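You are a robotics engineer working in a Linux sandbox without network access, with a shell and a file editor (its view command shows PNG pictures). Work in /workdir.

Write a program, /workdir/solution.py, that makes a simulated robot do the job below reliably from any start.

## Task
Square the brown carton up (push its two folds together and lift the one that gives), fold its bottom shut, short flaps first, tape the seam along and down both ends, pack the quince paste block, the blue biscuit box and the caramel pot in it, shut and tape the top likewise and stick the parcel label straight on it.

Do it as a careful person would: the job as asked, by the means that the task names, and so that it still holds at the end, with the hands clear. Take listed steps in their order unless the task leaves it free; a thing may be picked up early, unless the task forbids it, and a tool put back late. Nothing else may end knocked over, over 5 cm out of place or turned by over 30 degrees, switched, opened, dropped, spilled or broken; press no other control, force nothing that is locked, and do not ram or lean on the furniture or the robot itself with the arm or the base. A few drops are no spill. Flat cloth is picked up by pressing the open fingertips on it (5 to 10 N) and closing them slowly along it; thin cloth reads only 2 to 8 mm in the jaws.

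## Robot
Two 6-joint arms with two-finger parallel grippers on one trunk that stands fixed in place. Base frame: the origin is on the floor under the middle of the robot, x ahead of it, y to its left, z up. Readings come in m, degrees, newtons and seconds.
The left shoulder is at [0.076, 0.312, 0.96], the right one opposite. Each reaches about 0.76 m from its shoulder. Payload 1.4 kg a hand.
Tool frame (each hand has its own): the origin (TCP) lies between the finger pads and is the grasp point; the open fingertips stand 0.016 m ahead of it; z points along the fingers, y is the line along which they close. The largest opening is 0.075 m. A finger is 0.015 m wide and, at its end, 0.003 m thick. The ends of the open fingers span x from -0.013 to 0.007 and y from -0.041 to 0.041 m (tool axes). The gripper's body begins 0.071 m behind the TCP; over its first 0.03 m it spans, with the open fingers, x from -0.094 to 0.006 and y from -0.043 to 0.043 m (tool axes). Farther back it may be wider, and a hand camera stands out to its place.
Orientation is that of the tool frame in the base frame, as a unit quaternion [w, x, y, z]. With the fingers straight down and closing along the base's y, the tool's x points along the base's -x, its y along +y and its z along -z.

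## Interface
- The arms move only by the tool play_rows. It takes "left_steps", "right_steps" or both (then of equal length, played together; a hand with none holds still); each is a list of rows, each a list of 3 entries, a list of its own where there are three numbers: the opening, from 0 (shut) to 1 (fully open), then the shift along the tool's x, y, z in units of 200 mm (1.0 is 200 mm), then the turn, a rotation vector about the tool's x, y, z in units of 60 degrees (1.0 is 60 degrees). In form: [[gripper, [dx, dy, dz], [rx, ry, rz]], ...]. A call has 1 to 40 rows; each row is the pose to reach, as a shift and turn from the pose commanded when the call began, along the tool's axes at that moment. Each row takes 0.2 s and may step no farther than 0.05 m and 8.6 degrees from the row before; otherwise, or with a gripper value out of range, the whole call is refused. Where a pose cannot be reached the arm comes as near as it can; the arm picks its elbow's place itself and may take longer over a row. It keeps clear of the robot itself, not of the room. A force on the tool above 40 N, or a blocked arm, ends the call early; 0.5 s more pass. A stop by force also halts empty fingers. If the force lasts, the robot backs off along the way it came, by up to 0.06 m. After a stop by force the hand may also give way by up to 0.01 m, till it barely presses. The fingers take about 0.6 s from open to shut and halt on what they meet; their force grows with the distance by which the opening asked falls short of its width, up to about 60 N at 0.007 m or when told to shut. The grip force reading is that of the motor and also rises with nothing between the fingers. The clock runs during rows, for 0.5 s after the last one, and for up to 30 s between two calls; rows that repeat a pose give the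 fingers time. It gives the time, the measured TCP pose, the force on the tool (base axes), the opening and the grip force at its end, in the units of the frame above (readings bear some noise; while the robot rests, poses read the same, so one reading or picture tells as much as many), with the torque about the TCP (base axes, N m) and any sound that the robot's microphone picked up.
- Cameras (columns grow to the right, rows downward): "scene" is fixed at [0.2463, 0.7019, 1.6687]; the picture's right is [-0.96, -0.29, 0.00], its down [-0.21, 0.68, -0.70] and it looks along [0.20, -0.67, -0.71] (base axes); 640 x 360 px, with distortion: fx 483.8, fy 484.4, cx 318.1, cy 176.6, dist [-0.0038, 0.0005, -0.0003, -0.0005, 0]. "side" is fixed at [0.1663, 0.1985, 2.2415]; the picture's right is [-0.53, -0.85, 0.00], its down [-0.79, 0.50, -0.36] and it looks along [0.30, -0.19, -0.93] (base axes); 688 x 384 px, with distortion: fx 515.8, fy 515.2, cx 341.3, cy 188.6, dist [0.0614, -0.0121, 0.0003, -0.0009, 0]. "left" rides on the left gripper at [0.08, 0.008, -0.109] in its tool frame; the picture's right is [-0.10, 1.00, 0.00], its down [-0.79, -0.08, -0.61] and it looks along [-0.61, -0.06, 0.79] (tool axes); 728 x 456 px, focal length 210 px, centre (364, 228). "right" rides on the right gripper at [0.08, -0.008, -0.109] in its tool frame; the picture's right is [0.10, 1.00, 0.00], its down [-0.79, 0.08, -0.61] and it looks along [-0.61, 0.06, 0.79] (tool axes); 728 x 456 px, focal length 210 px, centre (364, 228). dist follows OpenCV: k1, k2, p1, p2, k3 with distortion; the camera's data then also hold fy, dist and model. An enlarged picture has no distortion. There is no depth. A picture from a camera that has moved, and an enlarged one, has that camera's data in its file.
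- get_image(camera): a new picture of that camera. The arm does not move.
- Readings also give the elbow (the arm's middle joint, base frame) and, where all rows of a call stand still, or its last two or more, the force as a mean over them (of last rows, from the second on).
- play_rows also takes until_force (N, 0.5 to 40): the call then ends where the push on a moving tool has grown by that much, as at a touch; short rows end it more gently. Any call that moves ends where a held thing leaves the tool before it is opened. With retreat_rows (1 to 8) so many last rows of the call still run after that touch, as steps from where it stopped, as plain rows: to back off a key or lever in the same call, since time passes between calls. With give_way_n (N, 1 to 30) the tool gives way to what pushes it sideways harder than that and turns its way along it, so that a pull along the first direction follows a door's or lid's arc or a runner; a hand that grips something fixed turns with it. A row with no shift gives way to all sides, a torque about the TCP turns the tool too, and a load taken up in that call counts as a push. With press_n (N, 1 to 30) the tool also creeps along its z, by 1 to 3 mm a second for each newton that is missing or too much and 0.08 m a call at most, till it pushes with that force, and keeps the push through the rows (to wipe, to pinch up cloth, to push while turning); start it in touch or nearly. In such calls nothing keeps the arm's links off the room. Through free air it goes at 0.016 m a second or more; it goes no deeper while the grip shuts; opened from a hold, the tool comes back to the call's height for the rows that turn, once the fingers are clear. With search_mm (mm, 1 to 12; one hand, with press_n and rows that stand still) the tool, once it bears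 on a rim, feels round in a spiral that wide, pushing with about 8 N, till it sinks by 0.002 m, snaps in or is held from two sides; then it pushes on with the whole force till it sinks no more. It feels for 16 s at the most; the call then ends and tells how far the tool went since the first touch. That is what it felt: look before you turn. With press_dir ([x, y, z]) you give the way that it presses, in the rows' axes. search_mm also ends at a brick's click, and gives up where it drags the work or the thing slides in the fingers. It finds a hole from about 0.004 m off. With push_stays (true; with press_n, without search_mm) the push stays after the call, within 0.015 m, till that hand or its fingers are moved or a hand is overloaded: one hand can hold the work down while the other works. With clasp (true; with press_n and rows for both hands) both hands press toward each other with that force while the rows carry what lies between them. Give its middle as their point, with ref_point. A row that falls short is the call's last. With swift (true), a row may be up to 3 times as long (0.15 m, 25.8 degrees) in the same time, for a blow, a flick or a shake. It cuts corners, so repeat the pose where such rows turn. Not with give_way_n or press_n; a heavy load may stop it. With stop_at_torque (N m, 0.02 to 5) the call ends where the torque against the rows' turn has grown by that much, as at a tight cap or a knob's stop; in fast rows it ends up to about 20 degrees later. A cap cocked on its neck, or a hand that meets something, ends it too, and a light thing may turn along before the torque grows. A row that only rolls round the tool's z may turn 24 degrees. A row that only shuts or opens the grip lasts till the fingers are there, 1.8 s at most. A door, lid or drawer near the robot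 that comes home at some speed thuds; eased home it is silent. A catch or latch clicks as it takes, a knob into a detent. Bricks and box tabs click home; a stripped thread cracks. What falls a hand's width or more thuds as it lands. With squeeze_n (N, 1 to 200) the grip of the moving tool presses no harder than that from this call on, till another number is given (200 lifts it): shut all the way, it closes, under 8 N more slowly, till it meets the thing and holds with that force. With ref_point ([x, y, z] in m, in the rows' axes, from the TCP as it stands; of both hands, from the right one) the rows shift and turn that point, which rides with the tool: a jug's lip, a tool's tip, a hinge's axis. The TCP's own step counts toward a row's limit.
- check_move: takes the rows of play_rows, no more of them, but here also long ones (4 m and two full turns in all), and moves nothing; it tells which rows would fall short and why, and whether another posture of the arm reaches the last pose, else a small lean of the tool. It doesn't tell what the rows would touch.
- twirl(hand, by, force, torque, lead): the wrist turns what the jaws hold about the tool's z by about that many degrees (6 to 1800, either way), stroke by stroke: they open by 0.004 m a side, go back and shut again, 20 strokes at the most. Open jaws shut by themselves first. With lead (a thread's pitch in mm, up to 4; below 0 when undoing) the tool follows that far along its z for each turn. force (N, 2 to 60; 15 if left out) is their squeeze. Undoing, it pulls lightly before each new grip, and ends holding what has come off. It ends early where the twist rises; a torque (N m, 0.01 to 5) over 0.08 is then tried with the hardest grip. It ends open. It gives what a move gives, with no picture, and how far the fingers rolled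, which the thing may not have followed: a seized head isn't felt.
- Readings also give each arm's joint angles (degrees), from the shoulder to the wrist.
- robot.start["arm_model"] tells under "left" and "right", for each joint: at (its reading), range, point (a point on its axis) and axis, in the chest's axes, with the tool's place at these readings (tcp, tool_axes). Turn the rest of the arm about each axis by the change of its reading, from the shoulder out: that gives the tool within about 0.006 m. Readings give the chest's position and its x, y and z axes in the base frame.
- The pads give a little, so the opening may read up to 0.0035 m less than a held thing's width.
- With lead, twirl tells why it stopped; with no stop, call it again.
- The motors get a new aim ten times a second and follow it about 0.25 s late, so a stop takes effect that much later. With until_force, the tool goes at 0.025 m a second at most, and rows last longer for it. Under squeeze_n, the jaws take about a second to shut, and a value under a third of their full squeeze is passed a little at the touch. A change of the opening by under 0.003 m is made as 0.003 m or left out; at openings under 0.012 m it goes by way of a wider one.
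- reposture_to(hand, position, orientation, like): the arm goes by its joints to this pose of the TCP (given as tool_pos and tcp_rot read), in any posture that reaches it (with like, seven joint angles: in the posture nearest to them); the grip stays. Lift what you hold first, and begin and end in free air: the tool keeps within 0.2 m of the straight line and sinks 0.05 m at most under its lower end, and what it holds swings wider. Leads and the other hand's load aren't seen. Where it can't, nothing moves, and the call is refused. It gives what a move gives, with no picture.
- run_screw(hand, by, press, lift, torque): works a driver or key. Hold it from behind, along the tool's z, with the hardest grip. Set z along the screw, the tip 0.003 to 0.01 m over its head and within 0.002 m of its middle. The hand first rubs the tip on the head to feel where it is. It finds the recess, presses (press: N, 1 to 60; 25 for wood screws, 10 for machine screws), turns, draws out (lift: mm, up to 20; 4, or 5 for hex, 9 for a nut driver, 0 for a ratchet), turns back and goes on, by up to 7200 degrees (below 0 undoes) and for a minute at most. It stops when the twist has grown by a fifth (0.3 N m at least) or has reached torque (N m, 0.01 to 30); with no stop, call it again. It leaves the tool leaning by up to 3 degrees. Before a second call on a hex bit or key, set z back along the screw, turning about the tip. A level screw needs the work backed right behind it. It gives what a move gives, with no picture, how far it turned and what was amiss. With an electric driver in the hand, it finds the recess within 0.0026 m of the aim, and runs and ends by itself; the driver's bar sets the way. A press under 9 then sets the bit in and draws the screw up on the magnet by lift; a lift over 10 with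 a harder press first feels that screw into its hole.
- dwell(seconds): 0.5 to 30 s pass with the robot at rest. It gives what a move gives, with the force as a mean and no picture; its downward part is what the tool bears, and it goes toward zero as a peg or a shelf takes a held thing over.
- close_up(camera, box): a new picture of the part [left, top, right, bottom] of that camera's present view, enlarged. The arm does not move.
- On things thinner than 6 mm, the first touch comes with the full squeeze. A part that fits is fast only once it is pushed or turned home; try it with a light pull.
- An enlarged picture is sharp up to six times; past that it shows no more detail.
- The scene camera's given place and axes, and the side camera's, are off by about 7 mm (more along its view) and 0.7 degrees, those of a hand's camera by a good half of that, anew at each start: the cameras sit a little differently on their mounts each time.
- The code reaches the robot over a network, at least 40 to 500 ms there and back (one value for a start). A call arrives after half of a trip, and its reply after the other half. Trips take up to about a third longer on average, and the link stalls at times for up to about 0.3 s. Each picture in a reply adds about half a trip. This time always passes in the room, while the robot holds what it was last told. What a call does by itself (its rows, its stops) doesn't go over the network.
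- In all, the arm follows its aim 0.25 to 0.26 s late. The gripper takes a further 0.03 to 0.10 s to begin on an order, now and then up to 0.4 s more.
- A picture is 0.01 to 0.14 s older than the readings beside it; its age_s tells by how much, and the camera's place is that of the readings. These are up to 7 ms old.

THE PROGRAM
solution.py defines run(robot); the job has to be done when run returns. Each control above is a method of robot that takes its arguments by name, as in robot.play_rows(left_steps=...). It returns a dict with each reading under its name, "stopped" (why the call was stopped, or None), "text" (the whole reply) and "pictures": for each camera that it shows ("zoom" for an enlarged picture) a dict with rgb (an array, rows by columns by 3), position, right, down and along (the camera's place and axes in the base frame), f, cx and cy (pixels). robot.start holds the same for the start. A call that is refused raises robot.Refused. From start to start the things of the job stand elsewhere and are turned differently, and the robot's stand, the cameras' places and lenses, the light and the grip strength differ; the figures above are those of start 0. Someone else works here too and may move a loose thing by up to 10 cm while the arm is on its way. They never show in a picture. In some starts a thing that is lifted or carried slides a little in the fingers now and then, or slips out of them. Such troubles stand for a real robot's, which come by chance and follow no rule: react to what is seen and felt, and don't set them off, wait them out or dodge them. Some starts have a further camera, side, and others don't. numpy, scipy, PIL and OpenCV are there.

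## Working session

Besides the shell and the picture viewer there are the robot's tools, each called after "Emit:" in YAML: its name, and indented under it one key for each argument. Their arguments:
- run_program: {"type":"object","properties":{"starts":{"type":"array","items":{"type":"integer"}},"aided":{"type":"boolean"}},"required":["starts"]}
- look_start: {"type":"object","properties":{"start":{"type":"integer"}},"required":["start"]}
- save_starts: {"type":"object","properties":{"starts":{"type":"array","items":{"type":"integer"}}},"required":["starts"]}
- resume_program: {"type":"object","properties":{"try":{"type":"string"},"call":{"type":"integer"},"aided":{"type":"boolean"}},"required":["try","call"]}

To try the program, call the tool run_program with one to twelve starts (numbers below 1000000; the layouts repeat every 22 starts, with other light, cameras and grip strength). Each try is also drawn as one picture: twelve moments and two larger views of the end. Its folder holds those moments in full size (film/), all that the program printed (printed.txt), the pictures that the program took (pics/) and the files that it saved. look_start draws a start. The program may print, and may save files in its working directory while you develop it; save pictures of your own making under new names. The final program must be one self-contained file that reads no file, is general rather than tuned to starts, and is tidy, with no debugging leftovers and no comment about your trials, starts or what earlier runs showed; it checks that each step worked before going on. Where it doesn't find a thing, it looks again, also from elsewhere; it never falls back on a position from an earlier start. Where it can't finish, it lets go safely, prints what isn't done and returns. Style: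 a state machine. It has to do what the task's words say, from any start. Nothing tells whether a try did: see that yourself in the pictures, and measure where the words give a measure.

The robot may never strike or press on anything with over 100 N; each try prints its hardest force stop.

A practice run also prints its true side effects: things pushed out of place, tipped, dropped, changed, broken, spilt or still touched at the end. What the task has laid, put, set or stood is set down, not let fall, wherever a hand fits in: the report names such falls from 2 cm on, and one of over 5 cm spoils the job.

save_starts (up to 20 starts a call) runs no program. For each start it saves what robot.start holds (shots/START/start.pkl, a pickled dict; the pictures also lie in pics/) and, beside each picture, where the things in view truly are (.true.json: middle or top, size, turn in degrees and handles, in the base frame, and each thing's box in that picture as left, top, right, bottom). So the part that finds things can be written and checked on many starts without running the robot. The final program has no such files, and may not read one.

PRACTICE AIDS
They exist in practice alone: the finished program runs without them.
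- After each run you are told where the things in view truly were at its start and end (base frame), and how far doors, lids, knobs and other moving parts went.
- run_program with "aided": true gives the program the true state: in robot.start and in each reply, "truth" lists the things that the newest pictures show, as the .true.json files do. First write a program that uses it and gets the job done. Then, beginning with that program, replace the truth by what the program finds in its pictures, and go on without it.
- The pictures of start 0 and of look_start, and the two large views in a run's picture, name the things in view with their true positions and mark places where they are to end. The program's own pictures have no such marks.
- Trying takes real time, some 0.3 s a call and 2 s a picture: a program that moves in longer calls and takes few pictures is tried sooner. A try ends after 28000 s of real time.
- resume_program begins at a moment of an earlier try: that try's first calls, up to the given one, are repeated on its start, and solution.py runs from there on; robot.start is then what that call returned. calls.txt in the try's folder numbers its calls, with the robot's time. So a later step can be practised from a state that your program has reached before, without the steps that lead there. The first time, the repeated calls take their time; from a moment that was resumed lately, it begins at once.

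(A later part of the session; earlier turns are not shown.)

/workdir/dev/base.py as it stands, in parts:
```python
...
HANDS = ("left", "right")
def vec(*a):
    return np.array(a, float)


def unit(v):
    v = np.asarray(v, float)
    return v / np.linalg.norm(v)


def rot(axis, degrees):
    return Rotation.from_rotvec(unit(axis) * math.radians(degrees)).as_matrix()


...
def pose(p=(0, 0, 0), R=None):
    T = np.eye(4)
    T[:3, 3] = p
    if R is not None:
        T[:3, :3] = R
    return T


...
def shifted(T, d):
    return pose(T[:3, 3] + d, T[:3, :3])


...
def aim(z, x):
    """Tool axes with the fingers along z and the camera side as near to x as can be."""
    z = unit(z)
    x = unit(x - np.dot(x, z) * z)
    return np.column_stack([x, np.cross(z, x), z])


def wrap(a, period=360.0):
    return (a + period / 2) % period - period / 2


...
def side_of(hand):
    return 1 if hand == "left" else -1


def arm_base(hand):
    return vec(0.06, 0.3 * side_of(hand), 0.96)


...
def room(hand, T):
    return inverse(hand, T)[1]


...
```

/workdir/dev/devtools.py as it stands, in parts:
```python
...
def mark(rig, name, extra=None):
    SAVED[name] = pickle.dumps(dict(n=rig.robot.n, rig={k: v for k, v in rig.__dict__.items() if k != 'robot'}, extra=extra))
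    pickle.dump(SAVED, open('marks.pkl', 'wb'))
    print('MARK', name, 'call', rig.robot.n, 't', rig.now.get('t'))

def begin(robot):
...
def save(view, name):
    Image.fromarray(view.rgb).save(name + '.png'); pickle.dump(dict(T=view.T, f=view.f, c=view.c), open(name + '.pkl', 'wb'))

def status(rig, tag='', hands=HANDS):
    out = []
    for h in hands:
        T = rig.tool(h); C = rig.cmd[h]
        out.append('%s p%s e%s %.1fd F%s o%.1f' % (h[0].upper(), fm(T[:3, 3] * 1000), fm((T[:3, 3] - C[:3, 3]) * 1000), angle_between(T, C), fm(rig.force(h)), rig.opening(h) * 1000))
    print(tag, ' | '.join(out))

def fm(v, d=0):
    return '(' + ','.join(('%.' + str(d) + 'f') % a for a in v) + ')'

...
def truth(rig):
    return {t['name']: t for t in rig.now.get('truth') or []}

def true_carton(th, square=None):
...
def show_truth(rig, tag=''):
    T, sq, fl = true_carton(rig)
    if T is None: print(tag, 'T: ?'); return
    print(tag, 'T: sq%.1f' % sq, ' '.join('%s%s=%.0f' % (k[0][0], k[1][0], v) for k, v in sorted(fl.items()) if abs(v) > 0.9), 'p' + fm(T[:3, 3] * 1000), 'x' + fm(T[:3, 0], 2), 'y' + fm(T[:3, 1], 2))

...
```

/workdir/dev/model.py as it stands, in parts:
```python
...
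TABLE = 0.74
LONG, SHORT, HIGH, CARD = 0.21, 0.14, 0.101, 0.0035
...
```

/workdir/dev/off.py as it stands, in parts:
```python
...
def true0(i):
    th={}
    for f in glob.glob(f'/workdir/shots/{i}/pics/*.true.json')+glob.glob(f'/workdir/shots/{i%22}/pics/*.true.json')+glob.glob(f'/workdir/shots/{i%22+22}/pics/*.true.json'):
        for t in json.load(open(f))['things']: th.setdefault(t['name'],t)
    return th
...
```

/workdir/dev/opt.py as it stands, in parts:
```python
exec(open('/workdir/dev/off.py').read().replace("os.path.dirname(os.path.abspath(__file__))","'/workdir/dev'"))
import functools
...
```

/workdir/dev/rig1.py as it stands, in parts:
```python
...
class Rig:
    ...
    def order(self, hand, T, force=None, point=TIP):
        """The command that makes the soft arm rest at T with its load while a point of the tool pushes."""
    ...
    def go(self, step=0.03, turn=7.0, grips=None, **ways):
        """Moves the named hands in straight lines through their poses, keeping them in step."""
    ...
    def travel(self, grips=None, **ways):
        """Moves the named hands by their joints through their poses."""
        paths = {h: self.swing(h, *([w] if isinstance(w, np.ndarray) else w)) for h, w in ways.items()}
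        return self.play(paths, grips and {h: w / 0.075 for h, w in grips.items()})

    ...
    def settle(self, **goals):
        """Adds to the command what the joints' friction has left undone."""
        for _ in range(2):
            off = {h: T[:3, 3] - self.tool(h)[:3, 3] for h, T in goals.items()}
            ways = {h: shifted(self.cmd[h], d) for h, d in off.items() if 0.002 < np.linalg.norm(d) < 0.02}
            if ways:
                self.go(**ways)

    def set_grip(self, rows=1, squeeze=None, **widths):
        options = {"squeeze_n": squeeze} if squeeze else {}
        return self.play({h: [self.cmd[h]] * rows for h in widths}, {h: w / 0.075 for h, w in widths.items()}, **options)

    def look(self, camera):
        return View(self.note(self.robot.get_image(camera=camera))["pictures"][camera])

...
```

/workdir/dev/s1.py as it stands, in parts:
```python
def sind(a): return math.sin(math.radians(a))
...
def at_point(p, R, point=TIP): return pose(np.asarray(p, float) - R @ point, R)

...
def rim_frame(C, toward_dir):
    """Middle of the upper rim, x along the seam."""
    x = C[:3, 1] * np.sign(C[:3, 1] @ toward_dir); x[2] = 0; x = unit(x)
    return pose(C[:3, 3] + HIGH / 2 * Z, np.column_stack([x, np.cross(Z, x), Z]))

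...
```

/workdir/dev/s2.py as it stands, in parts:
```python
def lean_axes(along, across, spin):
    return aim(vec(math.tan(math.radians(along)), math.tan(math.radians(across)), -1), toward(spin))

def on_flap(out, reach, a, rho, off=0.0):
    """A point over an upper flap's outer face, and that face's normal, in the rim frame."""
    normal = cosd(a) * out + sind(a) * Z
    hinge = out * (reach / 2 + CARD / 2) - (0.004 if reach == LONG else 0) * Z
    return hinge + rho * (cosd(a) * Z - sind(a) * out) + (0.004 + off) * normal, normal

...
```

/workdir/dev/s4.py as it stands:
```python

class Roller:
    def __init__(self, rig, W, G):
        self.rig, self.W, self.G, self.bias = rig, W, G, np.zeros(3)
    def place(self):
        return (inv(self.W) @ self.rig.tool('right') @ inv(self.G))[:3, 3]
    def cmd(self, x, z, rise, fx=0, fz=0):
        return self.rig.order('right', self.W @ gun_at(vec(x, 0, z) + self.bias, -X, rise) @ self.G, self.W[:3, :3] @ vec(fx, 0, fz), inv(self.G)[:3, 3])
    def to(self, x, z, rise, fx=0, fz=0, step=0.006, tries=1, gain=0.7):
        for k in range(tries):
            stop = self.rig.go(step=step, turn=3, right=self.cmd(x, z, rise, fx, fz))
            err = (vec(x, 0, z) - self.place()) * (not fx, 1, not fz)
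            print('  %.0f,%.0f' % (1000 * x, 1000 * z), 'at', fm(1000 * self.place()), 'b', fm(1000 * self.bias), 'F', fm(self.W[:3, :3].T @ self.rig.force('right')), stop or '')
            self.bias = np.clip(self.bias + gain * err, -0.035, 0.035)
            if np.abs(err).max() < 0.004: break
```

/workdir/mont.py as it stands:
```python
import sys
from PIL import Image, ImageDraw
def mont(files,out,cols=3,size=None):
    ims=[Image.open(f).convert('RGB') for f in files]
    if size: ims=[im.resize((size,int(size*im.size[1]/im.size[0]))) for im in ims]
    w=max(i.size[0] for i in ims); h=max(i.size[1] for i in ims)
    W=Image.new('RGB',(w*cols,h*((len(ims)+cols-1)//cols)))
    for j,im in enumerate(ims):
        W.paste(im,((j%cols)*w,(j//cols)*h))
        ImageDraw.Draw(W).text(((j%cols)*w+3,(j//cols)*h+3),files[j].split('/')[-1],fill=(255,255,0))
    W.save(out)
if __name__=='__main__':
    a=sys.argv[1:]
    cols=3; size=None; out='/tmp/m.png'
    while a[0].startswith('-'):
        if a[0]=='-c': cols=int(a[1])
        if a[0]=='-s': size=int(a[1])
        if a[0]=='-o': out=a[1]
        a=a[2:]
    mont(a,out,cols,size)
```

```bash
cd /workdir/dev && cat devtools.py mk.py clear.py off.py; for e in e19 e23 e24 e25 e26 e27; do echo "## $e"; cat $e.py; done
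```

```text
# ---------------------------------------------------------------- DEV ONLY
import pickle, base64, copy, traceback, time
from PIL import Image
np.set_printoptions(precision=4, suppress=True, linewidth=200)


class Spy:
    def __init__(self, robot, n):
        self._r = robot; self.n = n; self.start = robot.start; self.Refused = robot.Refused; self.verbose = False; self.last = None
    def __getattr__(self, name):
        f = getattr(self._r, name)
        def g(**k):
            r = f(**k); self.n += 1; self.last = r
            extra = [l for l in r['text'].split('\n') if not any(l.startswith(p) for p in ('t:', 'left_', 'right_', 'chest', 'taken', 'left joints allow', 'right joints allow', 'stops so far')) and 'times; it has' not in l]
            if extra and name != 'check_move': print('   [call %d %s]' % (self.n, name), ' | '.join(extra)[:260])
            return r
        return g


SAVED = {}
def mark(rig, name, extra=None):
    SAVED[name] = pickle.dumps(dict(n=rig.robot.n, rig={k: v for k, v in rig.__dict__.items() if k != 'robot'}, extra=extra))
    pickle.dump(SAVED, open('marks.pkl', 'wb'))
    print('MARK', name, 'call', rig.robot.n, 't', rig.now.get('t'))

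def begin(robot):
    st = pickle.loads(base64.b64decode(RESUME)) if RESUME else None
    rig = Rig.__new__(Rig)
    spy = Spy(robot, st['n'] if st else 0)
    if st:
        rig.__dict__.update(st['rig']); rig.robot = spy
    else:
        rig.__init__(spy)
    return rig, (st['extra'] if st else None)

def save(view, name):
    Image.fromarray(view.rgb).save(name + '.png'); pickle.dump(dict(T=view.T, f=view.f, c=view.c), open(name + '.pkl', 'wb'))

def status(rig, tag='', hands=HANDS):
    out = []
    for h in hands:
        T = rig.tool(h); C = rig.cmd[h]
        out.append('%s p%s e%s %.1fd F%s o%.1f' % (h[0].upper(), fm(T[:3, 3] * 1000), fm((T[:3, 3] - C[:3, 3]) * 1000), angle_between(T, C), fm(rig.force(h)), rig.opening(h) * 1000))
    print(tag, ' | '.join(out))

def fm(v, d=0):
    return '(' + ','.join(('%.' + str(d) + 'f') % a for a in v) + ')'

def zoom_at(rig, camera, p, half, name=None):
    if camera in HANDS:
        v = rig.__dict__.setdefault('_hv', {}).get(camera)
        if v is None:
            w = rig.look(camera); v = rig._hv[camera] = (inv(rig.tool(camera)) @ w.T, w.f, w.c, w.rgb.shape)
        T = rig.tool(camera) @ v[0]
    else:
        v = rig.__dict__.setdefault('_hv', {}).get(camera)
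        if v is None:
            w = rig.look(camera); v = rig._hv[camera] = (w.T, w.f, w.c, w.rgb.shape)
        T = v[0]
    q = apply(inv(T), p); uv = q[:2] / q[2] * v[1] + v[2]; r = half / q[2] * v[1][0]
    H, W = v[3][:2]
    box = [max(0, uv[0] - r * W / H), max(0, uv[1] - r), min(W, uv[0] + r * W / H), min(H, uv[1] + r)]
    z = rig.zoom(camera, box)
    if name: save(z, name)
    return z

def truth(rig):
    return {t['name']: t for t in rig.now.get('truth') or []}

def true_carton(th, square=None):
    if not isinstance(th, dict): th = truth(th)
    for n in ('left', 'right', 'back'):
        t = th.get(f'brown carton {n} wall')
        if t: square = t['now'] if n != 'back' else 180 - t['now']
    if square is None: square = 90
    A, B, fl = [], [], {}
    for n, t in th.items():
        w = n.split()
        if n == 'brown carton': A.append(vec(0, 0, -0.07175)); B.append(t['centre'])
        elif n.endswith('wall'):
            m, _, o, _ = wall_frame(w[2], square); A.append(m + o * CARD / 2); B.append(t['centre'])
        elif n.endswith('flap'):
            h, _, d, _, _ = flap_frame(w[2], w[3], t['now'], square); A += [h, h + d * FLAP / 2]; B += [t['pivot'], t['centre']]; fl[w[2], w[3]] = t['now']
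    A, B = np.array(A), np.array(B)
    if len(A) < 3: return None, square, fl
    R = Rotation.align_vectors(B - B.mean(0), A - A.mean(0))[0].as_matrix()
    T = pose(B.mean(0) - R @ A.mean(0), R)
    true_carton.res = np.abs(apply(T, A) - B).max()
    return T, square, fl

def show_truth(rig, tag=''):
    T, sq, fl = true_carton(rig)
    if T is None: print(tag, 'T: ?'); return
    print(tag, 'T: sq%.1f' % sq, ' '.join('%s%s=%.0f' % (k[0][0], k[1][0], v) for k, v in sorted(fl.items()) if abs(v) > 0.9), 'p' + fm(T[:3, 3] * 1000), 'x' + fm(T[:3, 0], 2), 'y' + fm(T[:3, 1], 2))

def view_pose(hand, target, direction, dist, floor=0.80):
    best = None
    for roll in range(0, 360, 10):
        for off in (0, 10, 20, 28):
            for sw in (-30, -15, 0, 15, 30):
                d = rot(X, sw) @ rot(Y, -off) @ Z
                d0 = unit(direction)
                A = aim(d0, rot(d0, roll) @ unit(np.cross(d0, vec(0.3, 0.5, 0.2))))
                R = A @ aim(d, X).T
                T = pose(vec(*target) - d0 * dist - R @ vec(0.08, 0, -0.109), R)
                low = min(apply(T, p)[2] for p in [(0, .045, .016), (0, -.045, .016), (-.094, .045, -.07), (-.094, -.045, -.07), (0.1, 0, -0.11)])
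                s = min(room(hand, T), 15) - abs(sw) * 0.1 - max(0, floor - low) * 2000
                if best is None or s > best[0]: best = (s, T)
    return best

LOG = []
def log(rig, tag=''):
    LOG.append(dict(tag=tag, cmd=copy.deepcopy(rig.cmd), now={k: v for k, v in rig.now.items() if k != 'text'}))
    pickle.dump(LOG, open('log.pkl', 'wb'))
def tip(p, R): return pose(vec(*p) - R @ vec(0.003, 0, 0.016), R)
def wall(rig):
    th=truth(rig)
    for n in ('left','right'):
        if f'brown carton {n} wall' in th: return th[f'brown carton {n} wall']['now']
    return 180-th['brown carton back wall']['now']
def true_gun(rig):
    t=truth(rig).get('red tape gun')
    if not t: return None
    return t
def show_gun(rig,G,tag=''):
    t=true_gun(rig)
    if not t: print(tag,'gun ?'); return
    S=inv(rig.tool('right')@inv(G))
    print(tag,'gun c',fm(1000*(apply(S,t['centre'])-GUN_MIDDLE)),'h',fm(1000*(apply(S,t['handles'][0])-GUN_MIDDLE-vec(-0.0934,-0.017,0))),'tilt',t['tilt'])
def true_grip(rig, G):
    """tool pose in the true gun frame, from truth (keeps the reading's twist about the handle line)"""
    t = true_gun(rig); T = rig.tool('right'); S0 = T @ inv(G)
    def res(x):
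        S = S0 @ pose(x[:3], Rotation.from_rotvec(x[3:]).as_matrix())
        return np.r_[apply(S, GUN_MIDDLE) - t['centre'], apply(S, GUN_MIDDLE + vec(-0.0934, -0.017, 0)) - t['handles'][0],
                     0.001 * (math.degrees(math.acos(S[2, 2])) - t['tilt']), 0.001 * wrap(heading(S[:3, 0]) - t['yaw']) * math.hypot(S[0, 0], S[1, 0]), 0.02 * x[3]]
    x = least_squares(res, np.zeros(6)).x
    true_grip.x = x
    return inv(S0 @ pose(x[:3], Rotation.from_rotvec(x[3:]).as_matrix())) @ T
import sys, pickle, base64, glob, os
exp=sys.argv[1]; res=''
if len(sys.argv)>2:
    run=glob.glob(f'/workdir/runs/{int(sys.argv[2]):03d}_*')[0]
    m=pickle.load(open(run+'/marks.pkl','rb'))[sys.argv[3]]
    res=base64.b64encode(m).decode()
    import re
    class U(pickle.Unpickler):
        def find_class(s,mod,name):
            try: return super().find_class(mod,name)
            except Exception: return type(name,(),{})
    import io
    print('try',os.path.basename(run),'call',U(io.BytesIO(m)).load()['n'])
os.chdir('/workdir/dev')
src=open(exp).read()
parts=['base.py','cam.py','model.py','rig0.py']
if src.startswith('#parts'): parts=src.split('\n')[0].split()[1:]
s=''.join(open(p).read() for p in parts)+open('devtools.py').read()+f'\nRESUME={res!r}\n'+src
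compile(s,'solution.py','exec')
open('/workdir/solution.py','w').write(s)

# ---------------------------------------------------------------- clearance


def hand_balls(opening):
    """The gripper and its camera as balls (x, y, z, radius) in the tool frame."""
    balls = []
    for z in (0.013, 0.005, -0.006, -0.02, -0.038, -0.06):
        depth = (0.016 - z) / 0.087
        r = 0.002 + 0.009 * depth
        flare = -0.011 - 0.081 * depth
        for x in np.linspace(0.006 - r, flare + r, 2 + int(4 * depth)):
            balls += [(x, s * (opening / 2 + r), z, r) for s in (-1, 1)]
    balls += [(x, y, -0.087, 0.017) for x in np.linspace(-0.08, -0.008, 4) for y in (-0.03, 0, 0.03)]
    balls += [(-0.044, 0, -0.125, 0.034), (-0.044, 0, -0.166, 0.04), (0.08, 0, -0.112, 0.016)]
    balls += [(x, 0, -0.12, 0.007) for x in np.linspace(0, 0.06, 5)]
    return np.array(balls)


def arm_balls(hand, T, opening):
    """The hand, wrist and forearm as balls in the base frame."""
    shoulder, elbow, joint, wrist, _ = arm_points(hand, inverse(hand, T)[0])
    own = hand_balls(opening)
    motor = unit(np.cross(wrist - joint, np.cross(Z, elbow - shoulder + joint - shoulder)))
    links = [(*(elbow + s * (joint - elbow)), 0.04) for s in np.linspace(0, 1, 6)] + [(*(wrist + 0.05 * motor), 0.036)]
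    return np.vstack([np.column_stack([apply(T, own[:, :3]), own[:, 3]]), links])


def gaps(balls, box):
    """Distance of each ball from a box, given as its frame and half sizes."""
    d = np.abs(apply(inv(box[0]), balls[:, :3])) - box[1]
    return np.linalg.norm(np.maximum(d, 0), axis=1) + np.minimum(d.max(1), 0) - balls[:, 3]


def apart(a, b):
    return float((np.linalg.norm(a[:, None, :3] - b[None, :, :3], axis=2) - a[:, None, 3] - b[None, :, 3]).min())
import os,pickle,json,glob
_d=os.path.dirname(os.path.abspath(__file__))
for p in ['base.py','cam.py','model.py','devtools.py']: exec(open(_d+'/'+p).read())
from PIL import Image
np.set_printoptions(precision=4,suppress=True,linewidth=200)
def start(i): return pickle.load(open(f'/workdir/shots/{i}/start.pkl','rb'))
def true0(i):
    th={}
    for f in glob.glob(f'/workdir/shots/{i}/pics/*.true.json')+glob.glob(f'/workdir/shots/{i%22}/pics/*.true.json')+glob.glob(f'/workdir/shots/{i%22+22}/pics/*.true.json'):
        for t in json.load(open(f))['things']: th.setdefault(t['name'],t)
    return th
def rundir(n): return glob.glob(f'/workdir/runs/{int(n):03d}_*')[0]
def loadv(n,name):
    b=rundir(n)+'/'+name
    v=View.__new__(View); v.__dict__.update(pickle.load(open(b+'.pkl','rb'))); v.rgb=np.array(Image.open(b+'.png').convert('RGB')); return v
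def loadp(path):
    d=json.load(open(path.replace('.png','.json'))); d['rgb']=np.array(Image.open(path).convert('RGB')); return View(d)
def ortho(v,origin,ex,ey,xr,yr,res,grid=0.02):
    """image columns along ex, rows along -ey"""
    xs=np.arange(xr[0],xr[1],res); ys=np.arange(yr[1],yr[0],-res)
    P=np.asarray(origin)+xs[None,:,None]*ex+ys[:,None,None]*ey
    uv=v.project(P).astype('f4'); im=cv2.remap(v.rgb,uv[...,0],uv[...,1],cv2.INTER_LINEAR)
    im=np.clip((im/255.)**0.7*255*1.15,0,255).astype('u1')
    if grid:
        for g in np.arange(math.ceil(xr[0]/grid),xr[1]/grid):
            c=int(round((g*grid-xr[0])/res))
            if c<im.shape[1]: im[::5,c]=(255,255,0); cv2.putText(im,'%d'%round(g*grid*1000),(c+1,10),0,0.35,(255,255,255),1)
        for g in np.arange(math.ceil(yr[0]/grid),yr[1]/grid):
            r=int(round((yr[1]-g*grid)/res))
            if r<im.shape[0]: im[r,::5]=(255,255,0); cv2.putText(im,'%d'%round(g*grid*1000),(1,r-1),0,0.35,(255,255,255),1)
    return im
def put(ims,cols=2,out='/tmp/m.png'):
    h=max(i.shape[0] for i in ims); w=max(i.shape[1] for i in ims)
    W=np.zeros((h*((len(ims)+cols-1)//cols),w*cols,3),'u1')
    for j,i in enumerate(ims): W[(j//cols)*h:(j//cols)*h+i.shape[0],(j%cols)*w:(j%cols)*w+i.shape[1]]=i if i.ndim==3 else i[...,None]
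    Image.fromarray(W).save(out)
## e19
#parts base.py cam.py model.py gunm.py rig1.py s1.py s2.py s3.py
def run(robot):
    rig,_=begin(robot)
    C,sq,fl=true_carton(rig); W=rim_frame(C,X)
    rig.travel(left=pose((0.35,0.1,1.05),aim(-Z+0.5*X,-X)), right=pose((0.4,-0.42,1.03),aim(-Z+0.5*X,-X)))
    rig.look('side'); t=true_gun(rig); print(t)
    S=pose(t['centre'],rot(Z,t['yaw']))@pose(-GUN_MIDDLE)
    G = gun_grip(28, 0.2); P = S @ G
    def chk(tag): rig.look('side'); show_gun(rig,G,tag+' F%.0f o%.1f'%(rig.now['right_gripper_force'],rig.opening('right')*1000))
    rig.travel(right=[shifted(P @ pose(-0.08 * Z), 0.08 * Z), P @ pose(-0.06 * Z)], grips={'right': 0.055})
    rig.go(step=0.015, right=P); rig.settle(right=P); chk('at'); save(rig.look('right'),'h0')
    rig.set_grip(right=0, rows=2, squeeze=200); chk('grip')
    rig.load['right'] = (4.5 * Z, apply(inv(G), (-0.115, 0.05, 0)))
    rig.go(step=0.02, right=rig.order('right', shifted(P, 0.03 * Z)), carrying=True); chk('30'); save(rig.look('right'),'h1')
    rig.go(step=0.02, right=rig.order('right', shifted(P, 0.2 * Z)), carrying=True); chk('200')
    rig.travel(right=shifted(gun_cmd(rig,W,G,0.12,0.02,50),-0.15*W[:3,1])); chk('hover'); save(rig.look('right'),'h2')
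    G=true_grip(rig,G); print(fm(true_grip.x*1000))
    gun_state(rig,W,G,'hover')
    corner = vec(0.006, 0, 0.016)
    def at(z, force=0): return rig.order('left', radial('left', apply(W, (-0.04, 0, z)), 52, corner), -force * Z, corner)
    rig.travel(left=[shifted(at(0.06), 0.05 * Z), at(0.06)], grips={'left': 0.066}); rig.settle(left=at(0.06))
    play_steps(rig, [({'left': at(z, f)}, w) for z, f, w in ((0.036, 0, 0.066), (0.03, 6, 0.066), (0.02, 11, 0.062), (0.008, 15, 0.056), (0.001, 18, 0.05))])
    rig.look('side'); show_truth(rig)
    C,sq,fl=true_carton(rig); W=rim_frame(C,X)
    assert min(fl['front','bottom'],fl['back','bottom'])>85
    rig.go(step=0.02,right=[gun_cmd(rig,W,G,0.15,0.03,64),gun_cmd(rig,W,G,0.14,-0.035,80)])
    rig.look('side'); G=true_grip(rig,G); print(fm(true_grip.x*1000)); gun_state(rig,W,G,'down')
    mark(rig,'down',(W,G))
    def shot(n): 
        zoom_at(rig,'scene',apply(W,(0.06,0,0)),0.09,n); gun_state(rig,W,true_grip(rig,G),n); print([(n,t) for n,t in truth(rig).items() if 'tape' in n and 'gun' not in n])
    rig.go(step=0.008,right=[gun_cmd(rig,W,G,0.1205,-0.035,82),gun_cmd(rig,W,G,0.1205,-0.035,82,-8)]); shot('a'); save(rig.look('left'),'l0'); save(rig.look('right'),'r0')
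    mark(rig,'wall',(W,G))
    rig.go(step=0.005,right=[gun_cmd(rig,W,G,0.1205,-0.015,82,-6,0)]); shot('b')
    rig.go(step=0.005,right=[gun_cmd(rig,W,G,0.1205,0.0,80,-3,0)]); shot('c')
    rig.go(step=0.005,right=[gun_cmd(rig,W,G,0.117,0.010,78,-2,0),gun_cmd(rig,W,G,0.1085,0.014,75,-1,-3),gun_cmd(rig,W,G,0.07,0.014,70,-2,-8)]); shot('d'); show_truth(rig)
    mark(rig,'top',(W,G))
## e23
#parts base.py cam.py model.py gunm.py rig1.py s1.py s2.py s3.py s4.py
def run(robot):
    rig,(W,G)=begin(robot)
    rig.look('side'); G=true_grip(rig,G); C,sq,fl=true_carton(rig); W=rim_frame(C,X)@pose((0.003,0,0))
    r=Roller(rig,W,G)
    def shot(n,x=0,h=0.07): zoom_at(rig,'scene',apply(W,(x,0,0)),h,n)
    corner = vec(0.006, 0, 0.016)
    def at(x,y,z,hd,pitch,force=0): return rig.order('left', W@at_point((x,y,z),aim(cosd(pitch)*toward(hd)-sind(pitch)*Z,-Z),corner), -force * Z, corner)
    r.to(0.13,-0.042,80,tries=3)
    r.to(0.1205,-0.042,80,-9); r.to(0.1205,-0.022,80,-9); r.to(0.1205,-0.006,80,-8)
    r.to(0.1205,-0.004,80,-1,step=0.012); r.to(0.122,0.022,78,tries=2); r.to(0.102,0.022,76,tries=3); shot('a',0.07)
    r.to(0.100,0.014,76,0,-11); shot('b',0.07)
    for x in (0.08,0.06,0.045): r.to(x,0.014,76,0,-11)
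    shot('c',0.07)
    rig.go(step=0.015,left=[at(-0.05,0.005,0.002,-33,48,2),at(-0.052,0.008,0.03,-33,45),at(-0.09,0.08,0.04,-45,32)])
    rig.go(step=0.015,left=[at(0.0,0.06,0.03,-55,32),at(0.0,0.058,0.002,-55,32),at(0.0,0.058,0.002,-55,32,12)],grips={'left':0})
    rig.look('side'); show_truth(rig)
    for x in (0.02,-0.01,-0.04,-0.07,-0.095): r.to(x,0.014,np.interp(x,(-0.09,0.04),(45,76)),0,-11)
    shot('d',0,0.1); mark(rig,'edge',(W,G,r.bias))
    r.to(-0.1,0.02,45,step=0.012); r.to(-0.127,0.016,45,tries=2); r.to(-0.127,-0.01,45,tries=2); shot('e',-0.07)
    r.to(-0.1205,-0.01,45,8); r.to(-0.1205,-0.03,45,8); r.to(-0.1205,-0.05,45,8); shot('f',-0.07)
    mark(rig,'low',(W,G,r.bias))
    for a in (55,65,75):
        r.to(-0.1205,-0.05,a,6); shot('g%d'%a,-0.07)
    show_truth(rig); mark(rig,'cut',(W,G,r.bias))
## e24
#parts base.py cam.py model.py gunm.py rig1.py s1.py s2.py s3.py s4.py
def run(robot):
    rig,(W,G,b)=begin(robot)
    r=Roller(rig,W,G); r.bias=b
    def shot(n,x=0,h=0.07): zoom_at(rig,'scene',apply(W,(x,0,-0.02)),h,n); gun_state(rig,W,true_grip(rig,G),n)
    corner = vec(0.006, 0, 0.016)
    def at(x,y,z,hd,pitch,force=0): return rig.order('left', W@at_point((x,y,z),aim(cosd(pitch)*toward(hd)-sind(pitch)*Z,-Z),corner), -force * Z, corner)
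    rig.go(step=0.015,left=at(0.0,0.058,0.002,-55,32,17)); status(rig,'anchor',['left'])
    r.bias=vec(-0.003,0.002,-0.006)
    r.to(-0.1,0.018,45,step=0.012); r.to(-0.127,0.016,45); r.to(-0.125,-0.012,45,tries=2)
    r.to(-0.1205,-0.012,45,2); r.to(-0.1205,-0.012,45,3.5); r.to(-0.1205,-0.032,45,3.5); r.to(-0.1205,-0.052,45,3.5); shot('f',-0.09)
    mark(rig,'low',(W,G,r.bias))
    for a in (52,60,68,76):
        r.to(-0.1205,-0.052,a,3.5); shot('g%d'%a,-0.09)
    r.to(-0.14,-0.04,70); shot('h',-0.09)
    show_truth(rig); mark(rig,'cut',(W,G,r.bias))
## e25
#parts base.py cam.py model.py gunm.py rig1.py s1.py s2.py s3.py s4.py
def run(robot):
    rig,(W,G,b)=begin(robot)
    r=Roller(rig,W,G)
    corner = vec(0.006, 0, 0.016)
    def at(x,y,z,hd,pitch,force=0): return rig.order('left', W@at_point((x,y,z),aim(cosd(pitch)*toward(hd)-sind(pitch)*Z,-Z),corner), -force * Z, corner)
    rig.go(step=0.02,right=[r.cmd(-0.15,-0.03,60),r.cmd(-0.14,0.04,50)],left=[at(0,0.058,0.002,-55,32),at(0,0.06,0.03,-55,32),at(-0.05,0.14,0.05,-55,32)])
    rig.go(right=shifted(r.cmd(-0.0,0.05,50),-0.15*W[:3,1]))
    return_gun(rig,pose((0.514,-0.466,0.769),rot(Z,9))@pose(-GUN_MIDDLE),G)
    rig.travel(left=pose((0.35,0.1,1.05),aim(-Z+0.5*X,-X)), right=pose((0.4,-0.42,1.03),aim(-Z+0.5*X,-X)))
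    rig.look('side'); print(true_gun(rig)); show_truth(rig); mark(rig,'taped')
    for n,h,s in (('near','left',-1),('far','right',1)):
        p=apply(W,(s*0.108,0,-0.03)); best=max((view_pose(h,p,W[:3,:3]@vec(-s*dx,-side_of(h)*dy,-dz),0.22,0.86) for dx in (0.4,0.7,1) for dy in (0.3,1) for dz in (0.4,0.8)),key=lambda b:b[0])
        print(n,best[0]); up=shifted(best[1],0.08*Z)
        rig.travel(**{h:[up,best[1]]}); zoom_at(rig,h,p,0.08,n); rig.travel(**{h:[up,pose((0.35,0.35*side_of(h),1.05),aim(-Z+0.5*X,-X))]})
## e26
#parts base.py cam.py model.py gunm.py rig1.py s1.py s2.py s3.py s4.py
def run(robot):
    rig,_=begin(robot)
    rig.look('side'); C=true_carton(rig)[0]
    e=C[:3,2]*np.sign(C[1,2]); e[2]=0; e=unit(e)
    quarter_turn(rig,C,e,SHORT/2+CARD,(0.47,-0.12),bottom_open=False); mark(rig,'q1')
    rig.look('side'); C=true_carton(rig)[0]
    e=C[:3,2]*np.sign(C[1,2]); e[2]=0; e=unit(e)
    quarter_turn(rig,C,e,SHORT/2+CARD,(0.45,-0.10),bottom_open=False); mark(rig,'q2')
    save(rig.look('scene'),'end')
## e27
#parts base.py cam.py model.py gunm.py rig1.py s1.py s2.py s3.py s4.py s5.py
def run(robot):
    rig,_=begin(robot)
    status(rig,'before',['right']); t=rig.now['t']; rig.sync('right'); status(rig,'sync %.1f'%(rig.now['t']-t),['right'])
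    rig.look('side'); C=true_carton(rig)[0]; W=rim_frame(C,X)
    flip(rig,W,pose((0.45,0,W[2,3]))); mark(rig,'upright')
    rig.travel(left=pose((0.3,0.3,1.05),aim(-Z+0.5*X,-X)))
    C=true_carton(rig)[0]; W=rim_frame(C,X)
    carry_by_flap(rig,W,pose((0.44,-0.05,W[2,3]),rot(Z,90)),side=-1); mark(rig,'yawed')
    save(rig.look('scene'),'end')
```

```bash
cd /workdir && ls runs/041_start13 runs/041_start13/pics | head -40 && python mont.py -c 2 -s 800 runs/041_start13/end.png start0/pics/000_scene.png && python - <<'E'
import json
for t in json.load(open('shots/13/pics/000_side.true.json'))['things'] if __import__('os').path.exists('shots/13/pics/000_side.true.json') else json.load(open('shots/13/pics/000_scene.true.json'))['things']:
    if 'carton' not in t['name']: print(t)
E
```

```text
runs/041_start13:
calls.txt
end.pkl
end.png
film
film.png
marks.pkl
pics
printed.txt
solution.py

runs/041_start13/pics:
199_side.json
199_side.png
201_side.json
201_side.png
206_side.json
206_side.png
209_side.json
209_side.png
211_side.json
211_side.png
213_side.json
213_side.png
215_side.json
215_side.png
217_side.json
217_side.png
219_side.json
219_side.png
223_side.json
223_side.png
233_side.json
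233_side.png
234_scene.json
234_scene.png
{'name': 'quince paste block', 'centre': [0.361, 0.182, 0.758], 'size': [0.1, 0.052, 0.036], 'yaw': -178.0, 'tilt': 0, 'foot_top_z': [0.74, 0.776], 'box': [407, 219, 443, 260]}
{'name': 'blue biscuit box', 'centre': [0.61, 0.275, 0.761], 'size': [0.11, 0.05, 0.042], 'yaw': -114.0, 'tilt': 0, 'foot_top_z': [0.74, 0.782], 'box': [372, 313, 410, 367]}
{'name': 'caramel pot', 'centre': [0.45, 0.358, 0.764], 'size': [0.054, 0.054, 0.048], 'yaw': 125.0, 'tilt': 0, 'foot_top_z': [0.74, 0.788], 'box': [445, 303, 472, 328]}
{'name': 'parcel label', 'centre': [0.665, 0.11, 0.815], 'size': [0.076, 0.114, 0.0], 'yaw': -90.0, 'tilt': 0, 'foot_top_z': [0.814, 0.816], 'box': [297, 282, 353, 340]}
```

View /tmp/m.png

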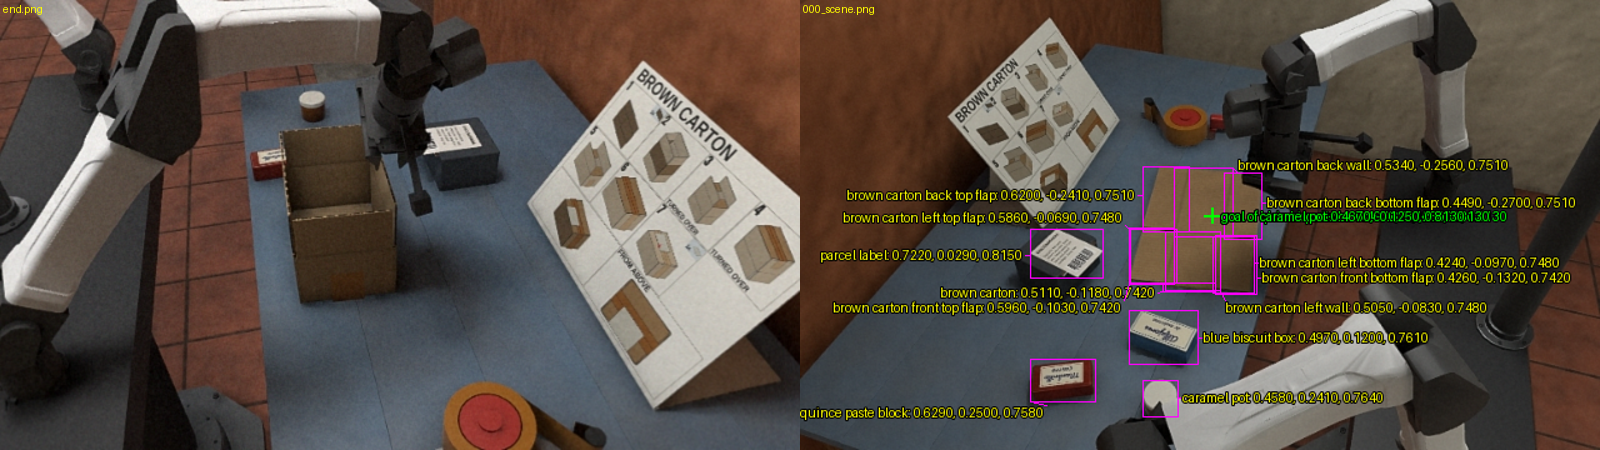

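```bash
cd /workdir/dev && cat > /tmp/a.py <<'E'
exec(open('/workdir/dev/off.py').read().replace("os.path.dirname(os.path.abspath(__file__))","'/workdir/dev'"))
for i in range(22):
    th=true0(i); s='%2d'%i
    c=th['brown carton']; s+=' C%s%4.0f'%(fm(1000*vec(*c['centre'][:2])),c['yaw'])
    for n in ('quince paste block','blue biscuit box','caramel pot'):
        t=th.get(n)
        if not t: s+=' ?'; continue
        p=vec(*t['centre'][:2],t['foot_top_z'][1]-0.005); best=[]
        for tilt in (0,-15,-30):
            r=max(room('left',pose(p,rot(Z,t['yaw']+k)@rot(Y,-tilt)@aim(-Z,X))) for k in ((0,180) if 'pot' not in n else range(0,360,20)))
            best.append(r)
        s+=' | %s%5.0f %s'%(fm(1000*p[:2]),wrap(t['yaw'],180),fm(best))
    t=th.get('parcel label'); s+=' L%s%4.0f'%(fm(1000*vec(*t['centre'][:2])),t['yaw']) if t else ''
    print(s)
E
python /tmp/a.py
```

```text
 0 C(511,-118) -80 | (629,250)   25 (-30,-69,31) | (497,120)   -5 (19,51,75) | (458,241)   73 (43,62,60) L(722,29)-103
 1 C(447,-64)-113 | (468,321)  -37 (40,59,61) | (396,164)   11 (46,61,47) | (505,212)   79 (34,54,72) L(624,188)-119
 2 C(492,-266) -84 | (400,-70)  -37 (-49,40,66) | (526,34)  -80 (-8,10,39) | (390,123)  -27 (46,64,56) L(659,-113) -70
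 3 C(483,-252) -97 | (457,197)   27 (40,59,62) | (495,-10)   64 (4,-8,9) | (577,130)   35 (3,8,49) L(755,8)-111
 4 C(501,-182) -92 | (415,153)   79 (46,40,34) | (528,59)    1 (-31,23,53) | (717,164)  -20 (-260,-328,-157) L(702,-113) -79
 5 C(452,-273) -72 | (382,-14)   64 (36,44,43) | (452,155)   43 (40,51,52) | (536,48)    4 (10,14,52) L(684,-47)-108
 6 C(489,-178)-119 | (386,178)   -8 (49,56,40) | (517,248)  -69 (31,44,53) | (550,28)   84 (-12,-41,42) L(678,137) -62
 7 C(415,-142) -82 | (509,36)   40 (13,20,32) | (568,183)  -59 (-12,25,48) | (398,159)  -85 (47,63,56) L(699,110)-101
 8 C(541,-153) -90 | (768,151)   88 (-521,-531,-506) | (496,56)  -56 (-33,40,64) | (485,167)   79 (36,56,69) L(756,-34)-100
 9 C(526,-291) -65 | (567,-72)  -21 (-149,-210,-56) | (532,201)    3 (9,49,72) | (506,53)  -10 (23,35,63) L(722,13) -65
10 C(455,-154) -81 | (459,45)  -88 (27,44,59) | (495,232)  -64 (34,50,61) | (326,126)  -66 (53,51,45) L(642,44) -95
11 C(486,-162) -90 | (439,41)  -58 (27,54,72) | (517,211)   54 (30,42,51) | (538,83)  -19 (17,26,57) L(696,39)-100
12 C(411,-280) -92 | (375,-99)  -35 (-44,36,63) | (512,-82)  -44 (-58,-115,24) | (483,109)   78 (32,52,74) L(651,-144) -88
13 C(475,-80) -90 | (361,182)    2 (52,50,35) | (610,275)   66 (-27,-45,11) | (450,358)  -55 (44,63,59) L(665,110) -90
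14 C(475,-180) -90 | (586,156)   -8 (-54,8,49) | (396,177)   -2 (46,59,43) | (630,-91)    4 (-315,-386,-208) L(665,10) -90
15 C(504,-199) -91 | (656,97)   43 (-210,-238,-163) | (498,11)   49 (14,12,16) | (545,233)  -57 (28,45,70) L(708,-81) -90
Traceback (most recent call last):
  File "/tmp/a.py", line 4, in <module>
    c=th['brown carton']; s+=' C%s%4.0f'%(fm(1000*vec(*c['centre'][:2])),c['yaw'])
      ~~^^^^^^^^^^^^^^^^
KeyError: 'brown carton'
```

```bash
cd /workdir/dev && python - <<'E'
s=open('/tmp/a.py').read().replace("range(22)","range(16,22)").replace("c=th['brown carton'];","c=th.get('brown carton') or th['brown carton back wall'];")
exec(s)
E
cat > s6.py <<'E'

def flare(rig, W, top=78):
    def at(h, a, off=0.0, force=0.0):
        s = side_of(h)
        R = lean_axes(-s * np.interp(a, (0, top), (12, 20)), -20, 90 + 16 * s)
        p, n = on_flap(s * X, LONG, -a, 0.052, -0.008 - off)
        push = on_flap(s * X, LONG, -a + 12 * sind(2 * a), 0)[1]
        return rig.order(h, W @ at_point(p, R), force * W[:3, :3] @ push)
    A = {h: at(h, 0, 0.02) for h in HANDS}
    print('room', [[round(room(h, at(h, a))) for a in (0, 40, top)] for h in HANDS])
    rig.travel(grips={h: 0 for h in HANDS}, **{h: shifted(T, 0.06 * Z) for h, T in A.items()})
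    rig.go(step=0.015, **A); rig.settle(**A)
    rig.go(step=0.008, **{h: [at(h, a, 0, np.interp(a, (0, 15, 80), (2, 4, 5))) for a in np.linspace(0, top, 7)] for h in HANDS}); rig.look('side'); show_truth(rig, 'flared')
    rig.go(step=0.012, **{h: [at(h, top - 15), at(h, 35), shifted(at(h, 30), 0.07 * Z)] for h in HANDS}); rig.look('side'); show_truth(rig, 'free')

def thing(rig, name):
    t = truth(rig).get(name)
    return t and 'c%s yaw%.0f tilt%.0f' % (fm(1000 * vec(*t['centre'])), t['yaw'], t['tilt'])

def pack(rig, W, name, u, tilt, rise, squeeze):
    t = truth(rig)[name]; height = t['size'][2]
    G = at_point((0, 0, height - 0.022), rot(Y, -tilt) @ aim(-Z, X))
    yaws = range(0, 360, 10) if 'pot' in name else (t['yaw'], t['yaw'] + 180)
    S = max((pose((*t['centre'][:2], TABLE), rot(Z, a)) for a in yaws), key=lambda S: min(room('left', S @ G), room('left', shifted(S @ G, 0.1 * Z))))
    P = S @ G; E = W @ pose((u, 0, -HIGH + 0.006 + rise)) @ G
    print(name, 'room', [round(room('left', T)) for T in (P, shifted(P, 0.2 * Z), shifted(E, 0.17 * Z), E)])
    rig.travel(left=[shifted(P, 0.17 * Z)], grips={'left': 0.075}); rig.go(left=shifted(P, 0.04 * Z)); rig.settle(left=shifted(P, 0.04 * Z))
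    rig.go(step=0.015, left=shifted(rig.cmd['left'], -0.04 * Z)); rig.set_grip(left=0, rows=2, squeeze=squeeze); status(rig, 'grip F%.1f' % rig.now['left_gripper_force'], ['left'])
    rig.go(left=shifted(P, 0.19 * Z), carrying=True); status(rig, 'up', ['left'])
    over = shifted(E, (0.175 - rise) * Z - 0.5 * u * W[:3, 0])
    rig.travel(left=over); rig.settle(left=over); save(rig.look('left'), name[:3] + '_over')
    rig.go(step=0.015, left=[shifted(E, (0.085 - rise / 2) * Z - 0.3 * u * W[:3, 0]), shifted(E, 0.02 * Z)]); rig.settle(left=shifted(E, 0.02 * Z))
    rig.go(step=0.008, left=shifted(rig.cmd['left'], -0.022 * Z)); status(rig, 'down', ['left']); rig.look('side'); print(thing(rig, name)); save(rig.look('scene'), name[:3] + '_in')
    rig.set_grip(left=0.072, rows=2)
    rig.go(step=0.02, left=[shifted(E, 0.05 * Z - 0.2 * u * W[:3, 0]), over]); rig.look('left'); print(thing(rig, name)); rig.look('side'); show_truth(rig)
E
cat > e28.py <<'E'
#parts base.py cam.py model.py gunm.py rig1.py s1.py s2.py s3.py s4.py s5.py s6.py
def run(robot):
    rig,_=begin(robot)
    rig.look('side'); C=true_carton(rig)[0]; W=rim_frame(C,Y)
    flare(rig,W); mark(rig,'flared')
    rig.travel(right=pose((0.35,-0.4,1.03),aim(-Z+0.5*X,-X)),left=pose((0.25,0.3,1.05),aim(-Z+0.5*X,-X)))
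    rig.look('side'); C=true_carton(rig)[0]; W=rim_frame(C,Y); keep=rig.now['truth']
    pack(rig,W,'caramel pot',-0.065,-30,0,6); mark(rig,'pot')
    rig.now['truth']=keep
    pack(rig,W,'quince paste block',0.035,0,0,6); mark(rig,'quince')
    save(rig.look('scene'),'end')
E
python mk.py e28.py 41 yawed
```

```text
try 041_start13 call 185Traceback (most recent call last):
  File "<stdin>", line 2, in <module>
  File "<string>", line 4, in <module>
KeyError: 'yaw'
```

Emit:
resume_program:
  try: "041_start13"
  call: 185
  aided: true

```text
start 13: the program ran to its end; ended at 419 s after 48 calls; force stops 0; side effects: gal carton back top is still touched; gal carton right top is still touched; picture: runs/042_start13/film.png
truly, at the start (base frame, m): brown carton middle [0.475, -0.08, 0.742], turned -90.0 degrees; quince paste block middle [0.361, 0.182, 0.758], turned -178.0 degrees; brown carton inside top [0.43, -0.08, 0.813], turned -90.0 degrees; blue biscuit box middle [0.61, 0.275, 0.761], turned -114.0 degrees; caramel pot middle [0.45, 0.358, 0.764], turned 125.0 degrees; parcel label middle [0.665, 0.11, 0.815], turned -90.0 degrees; brown carton front bottom flap middle [0.389, -0.08, 0.742], turned to 0.0 degrees (shut 90.0, open 0.0); brown carton left bottom flap middle [0.393, -0.045, 0.748], turned to 0.0 degrees (shut 90.0, open 0.0); brown carton back bottom flap middle [0.389, -0.22, 0.751], turned to 0.0 degrees (shut 90.0, open 0.0); brown carton right bottom flap middle [0.393, -0.255, 0.744], turned to -0.0 degrees (shut 90.0, open 0.0); brown carton left wall middle [0.475, -0.045, 0.748], turned to 2.0 degrees (shut 90.0, open 0.0); brown carton back wall middle [0.475, -0.22, 0.751], turned to 178.0 degrees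 (shut 90.0, open 0.0); brown carton right wall middle [0.475, -0.255, 0.744], turned to 2.0 degrees (shut 90.0, open 0.0); brown carton left top flap middle [0.557, -0.045, 0.748], turned to 0.0 degrees (shut 90.0, open 0.0); brown carton front top flap middle [0.561, -0.08, 0.742], turned to 0.0 degrees (shut 90.0, open 0.0); brown carton back top flap middle [0.561, -0.22, 0.751], turned to 0.0 degrees (shut 90.0, open 0.0)
truly, at the end (base frame, m): brown carton middle [0.365, -0.225, 0.792], turned 95.0 degrees; quince paste block middle [0.358, 0.18, 0.758], turned -175.0 degrees; brown carton inside top [0.437, -0.219, 0.748], turned 95.0 degrees; blue biscuit box middle [0.61, 0.275, 0.761], turned -114.0 degrees; caramel pot middle [0.445, -0.294, 0.771], turned -10.0 degrees; parcel label middle [0.665, 0.11, 0.815], turned -90.0 degrees; brown carton right top flap middle [0.426, -0.082, 0.827], turned to -109.3 degrees (shut 90.0, open 0.0); brown carton right wall middle [0.428, -0.116, 0.792], turned to 92.5 degrees (shut 90.0, open 0.0); brown carton right bottom flap middle [0.429, -0.151, 0.746], turned to 89.8 degrees (shut 90.0, open 0.0); brown carton left top flap middle [0.447, -0.349, 0.868], turned to -35.2 degrees (shut 90.0, open 0.0); brown carton back wall middle [0.509, -0.219, 0.792], turned to 87.5 degrees (shut 90.0, open 0.0); brown carton back top flap middle [0.509, -0.219, 0.879], turned to -0.9 degrees (shut 90.0, open 0.0); brown carton back bottom flap middle [0.473, -0.222, 0.742], turned to 90.1 degrees (shut 90.0, open 0.0); brown carton front bottom flap middle [0.401, -0.222, 0.742], turned to 90.1 degrees (shut 90.0, open 0.0); brown carton front top flap middle [0.365, -0.225, 0.879], turned to -0.1 degrees (shut 90.0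, open 0.0); brown carton left wall middle [0.446, -0.328, 0.792], turned to 92.5 degrees (shut 90.0, open 0.0)
truly, parts that move: brown carton front bottom flap turns from 90 (shut) to 0 (open) degrees: 0 at the start, 0 to 90.3 on the way, 90.1 at the end; brown carton left bottom flap turns from 90 (shut) to 0 (open) degrees: 0 at the start, 0 to 90 on the way, 89.8 at the end; brown carton back bottom flap turns from 90 (shut) to 0 (open) degrees: 0 at the start, 0 to 90.2 on the way, 90.1 at the end; brown carton right bottom flap turns from 90 (shut) to 0 (open) degrees: -0 at the start, -0 to 90 on the way, 89.8 at the end; brown carton left wall turns from 90 (shut) to 0 (open) degrees: 2 at the start, 2 to 92.5 on the way, 92.5 at the end; brown carton back wall turns from 90 (shut) to 0 (open) degrees: 178 at the start, 87.5 to 178 on the way, 87.5 at the end; brown carton right wall turns from 90 (shut) to 0 (open) degrees: 2 at the start, 2 to 92.5 on the way, 92.5 at the end; brown carton left top flap turns from 90 (shut) to 0 (open) degrees: 0 at the start, -71.7 to 0 on the way, -35.2 at the end
room [[48, 54, 62], [51, 54, 61]]
flared T: sq92.5 bb=90 ft=1 lb=90 lt=-72 rb=90 rt=-66 p(433,-58,792) x(0.00,-0.00,1.00) y(-0.02,-1.00,-0.00)
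free T: sq92.5 bb=90 ft=1 lb=90 lt=-35 rb=90 rt=-33 p(435,-58,792) x(0.00,0.00,1.00) y(-0.02,-1.00,0.00)
MARK flared call 193 t 363.5
caramel pot room [56, 34, -58, 30]
grip F6.4 L p(443,351,777) e(-1,1,-0) 0.3d F(0,0,-0) o53.9
up L p(442,354,962) e(-3,2,-8) 1.5d F(1,-0,-2) o53.9
   [call 203 play_rows] left hand out of reach, approached as far as the arm can: row 1 (row 1: the arm can't take that pose from this posture; short by 0.01 m and 0.0 degrees)
   [call 204 play_rows] left hand out of reach, approached as far as the arm can: row 1 (row 1: the arm can't take that pose from this posture; short by 0.009 m and 0.0 degrees)
down L p(438,-119,794) e(1,-6,9) 0.8d F(5,-5,1) o53.9
c(433,-134,774) yaw-16 tilt7
c(433,-133,771) yaw-16 tilt0
 T: sq92.5 bb=90 fb=90 lb=90 lt=-35 rt=-33 p(433,-57,792) x(0.00,0.00,1.00) y(-0.02,-1.00,0.00)
MARK pot call 215 t 394.4
quince paste block room [53, 11, -110, 10]
grip F6.4 L p(360,185,766) e(0,-4,1) 0.6d F(-1,1,1) o53.1
   [call 222 play_rows] stopped in row 4 (left hand): the held thing left the tool; the commanded pose is now the measured one
up L p(358,184,850) e(0,0,0) 0.0d F(-1,-0,-0) o27.2
   [call 223 play_rows] left hand out of reach, approached as far as the arm can: row 11 (row 11: joint 4 at its end (1 is at the shoulder); short by 0.009 m and 4.0 degrees)
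   [call 225 play_rows] left hand out of reach, approached as far as the arm can: row 3 (row 3: joint 4 at its end (1 is at the shoulder); short by 0.015 m and 3.0 degrees)
down L p(425,24,898) e(7,5,-1) 1.6d F(-0,3,4) o0.2
c(358,180,758) yaw-175 tilt0
   [call 230 play_rows] left hand out of reach, approached as far as the arm can: row 5 (row 5: the arm can't take that pose from this posture; short by 0.009 m and 1.0 degrees)
c(358,180,758) yaw-175 tilt0
 T: sq92.5 bb=90 fb=90 lt=-35 rb=90 rt=-109 p(437,-219,792) x(-0.00,0.00,1.00) y(0.09,-1.00,0.00)
MARK quince call 232 t 418.0
```

```bash
cd /workdir/dev
cat > /tmp/a.py <<'E'
exec(open('/workdir/dev/off.py').read().replace("os.path.dirname(os.path.abspath(__file__))","'/workdir/dev'"))
for xy in ((0.44,-0.05),(0.44,0.0),(0.42,0.05),(0.40,0.05)):
  for tilt,u in ((0,0.035),(-15,0.035),(-30,-0.065)):
    out=[]
    for extra in (0,10,20,30):
        p=vec(xy[0],xy[1]+u,0); d=unit((p-arm_base('left'))*(1,1,0))
        R=rot(np.cross(d,Z),extra)@rot(Z,90)@rot(Y,-tilt)@aim(-Z,X)
        zs=[z for z in np.arange(0.76,1.05,0.005) if room('left',pose(p+z*Z,R))>=3]
        out.append(max(zs) if zs else 0)
    print(xy,tilt,fm(out,3))
t=json.load(open('/workdir/shots/13/pics/000_scene.true.json')); print(t.keys()); print([x['name'] for x in t['things']])
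E
python /tmp/a.py; cd ..; python mont.py -c 4 -s 500 $(for i in 0 1 2 3 4 5 6 7 8 9 10 11 12 14 15 16 17 18 19 20 21; do echo shots/$i/pics/000_scene.png; done)
```

```text
(0.44, -0.05) 0 (0.815,0.940,1.015,1.050)
(0.44, -0.05) -15 (0.935,1.015,1.050,1.050)
(0.44, -0.05) -30 (0.895,0.995,1.050,1.050)
(0.44, 0.0) 0 (0.900,0.980,1.050,1.050)
(0.44, 0.0) -15 (0.970,1.040,1.050,1.050)
(0.44, 0.0) -30 (0.965,1.040,1.050,1.050)
(0.42, 0.05) 0 (0.955,1.020,1.050,1.050)
(0.42, 0.05) -15 (1.005,1.050,1.050,1.050)
(0.42, 0.05) -30 (1.030,1.050,1.050,1.050)
(0.4, 0.05) 0 (0.965,1.030,1.050,1.050)
(0.4, 0.05) -15 (1.015,1.050,1.050,1.050)
(0.4, 0.05) -30 (1.045,1.050,1.050,1.050)
dict_keys(['time_s', 'things'])
['brown carton', 'quince paste block', 'brown carton inside', 'blue biscuit box', 'caramel pot', 'parcel label', 'brown carton front bottom flap', 'brown carton left bottom flap', 'brown carton back bottom flap', 'brown carton right bottom flap', 'brown carton left wall', 'brown carton back wall', 'brown carton right wall', 'brown carton left top flap', 'brown carton front top flap', 'brown carton back top flap']
```

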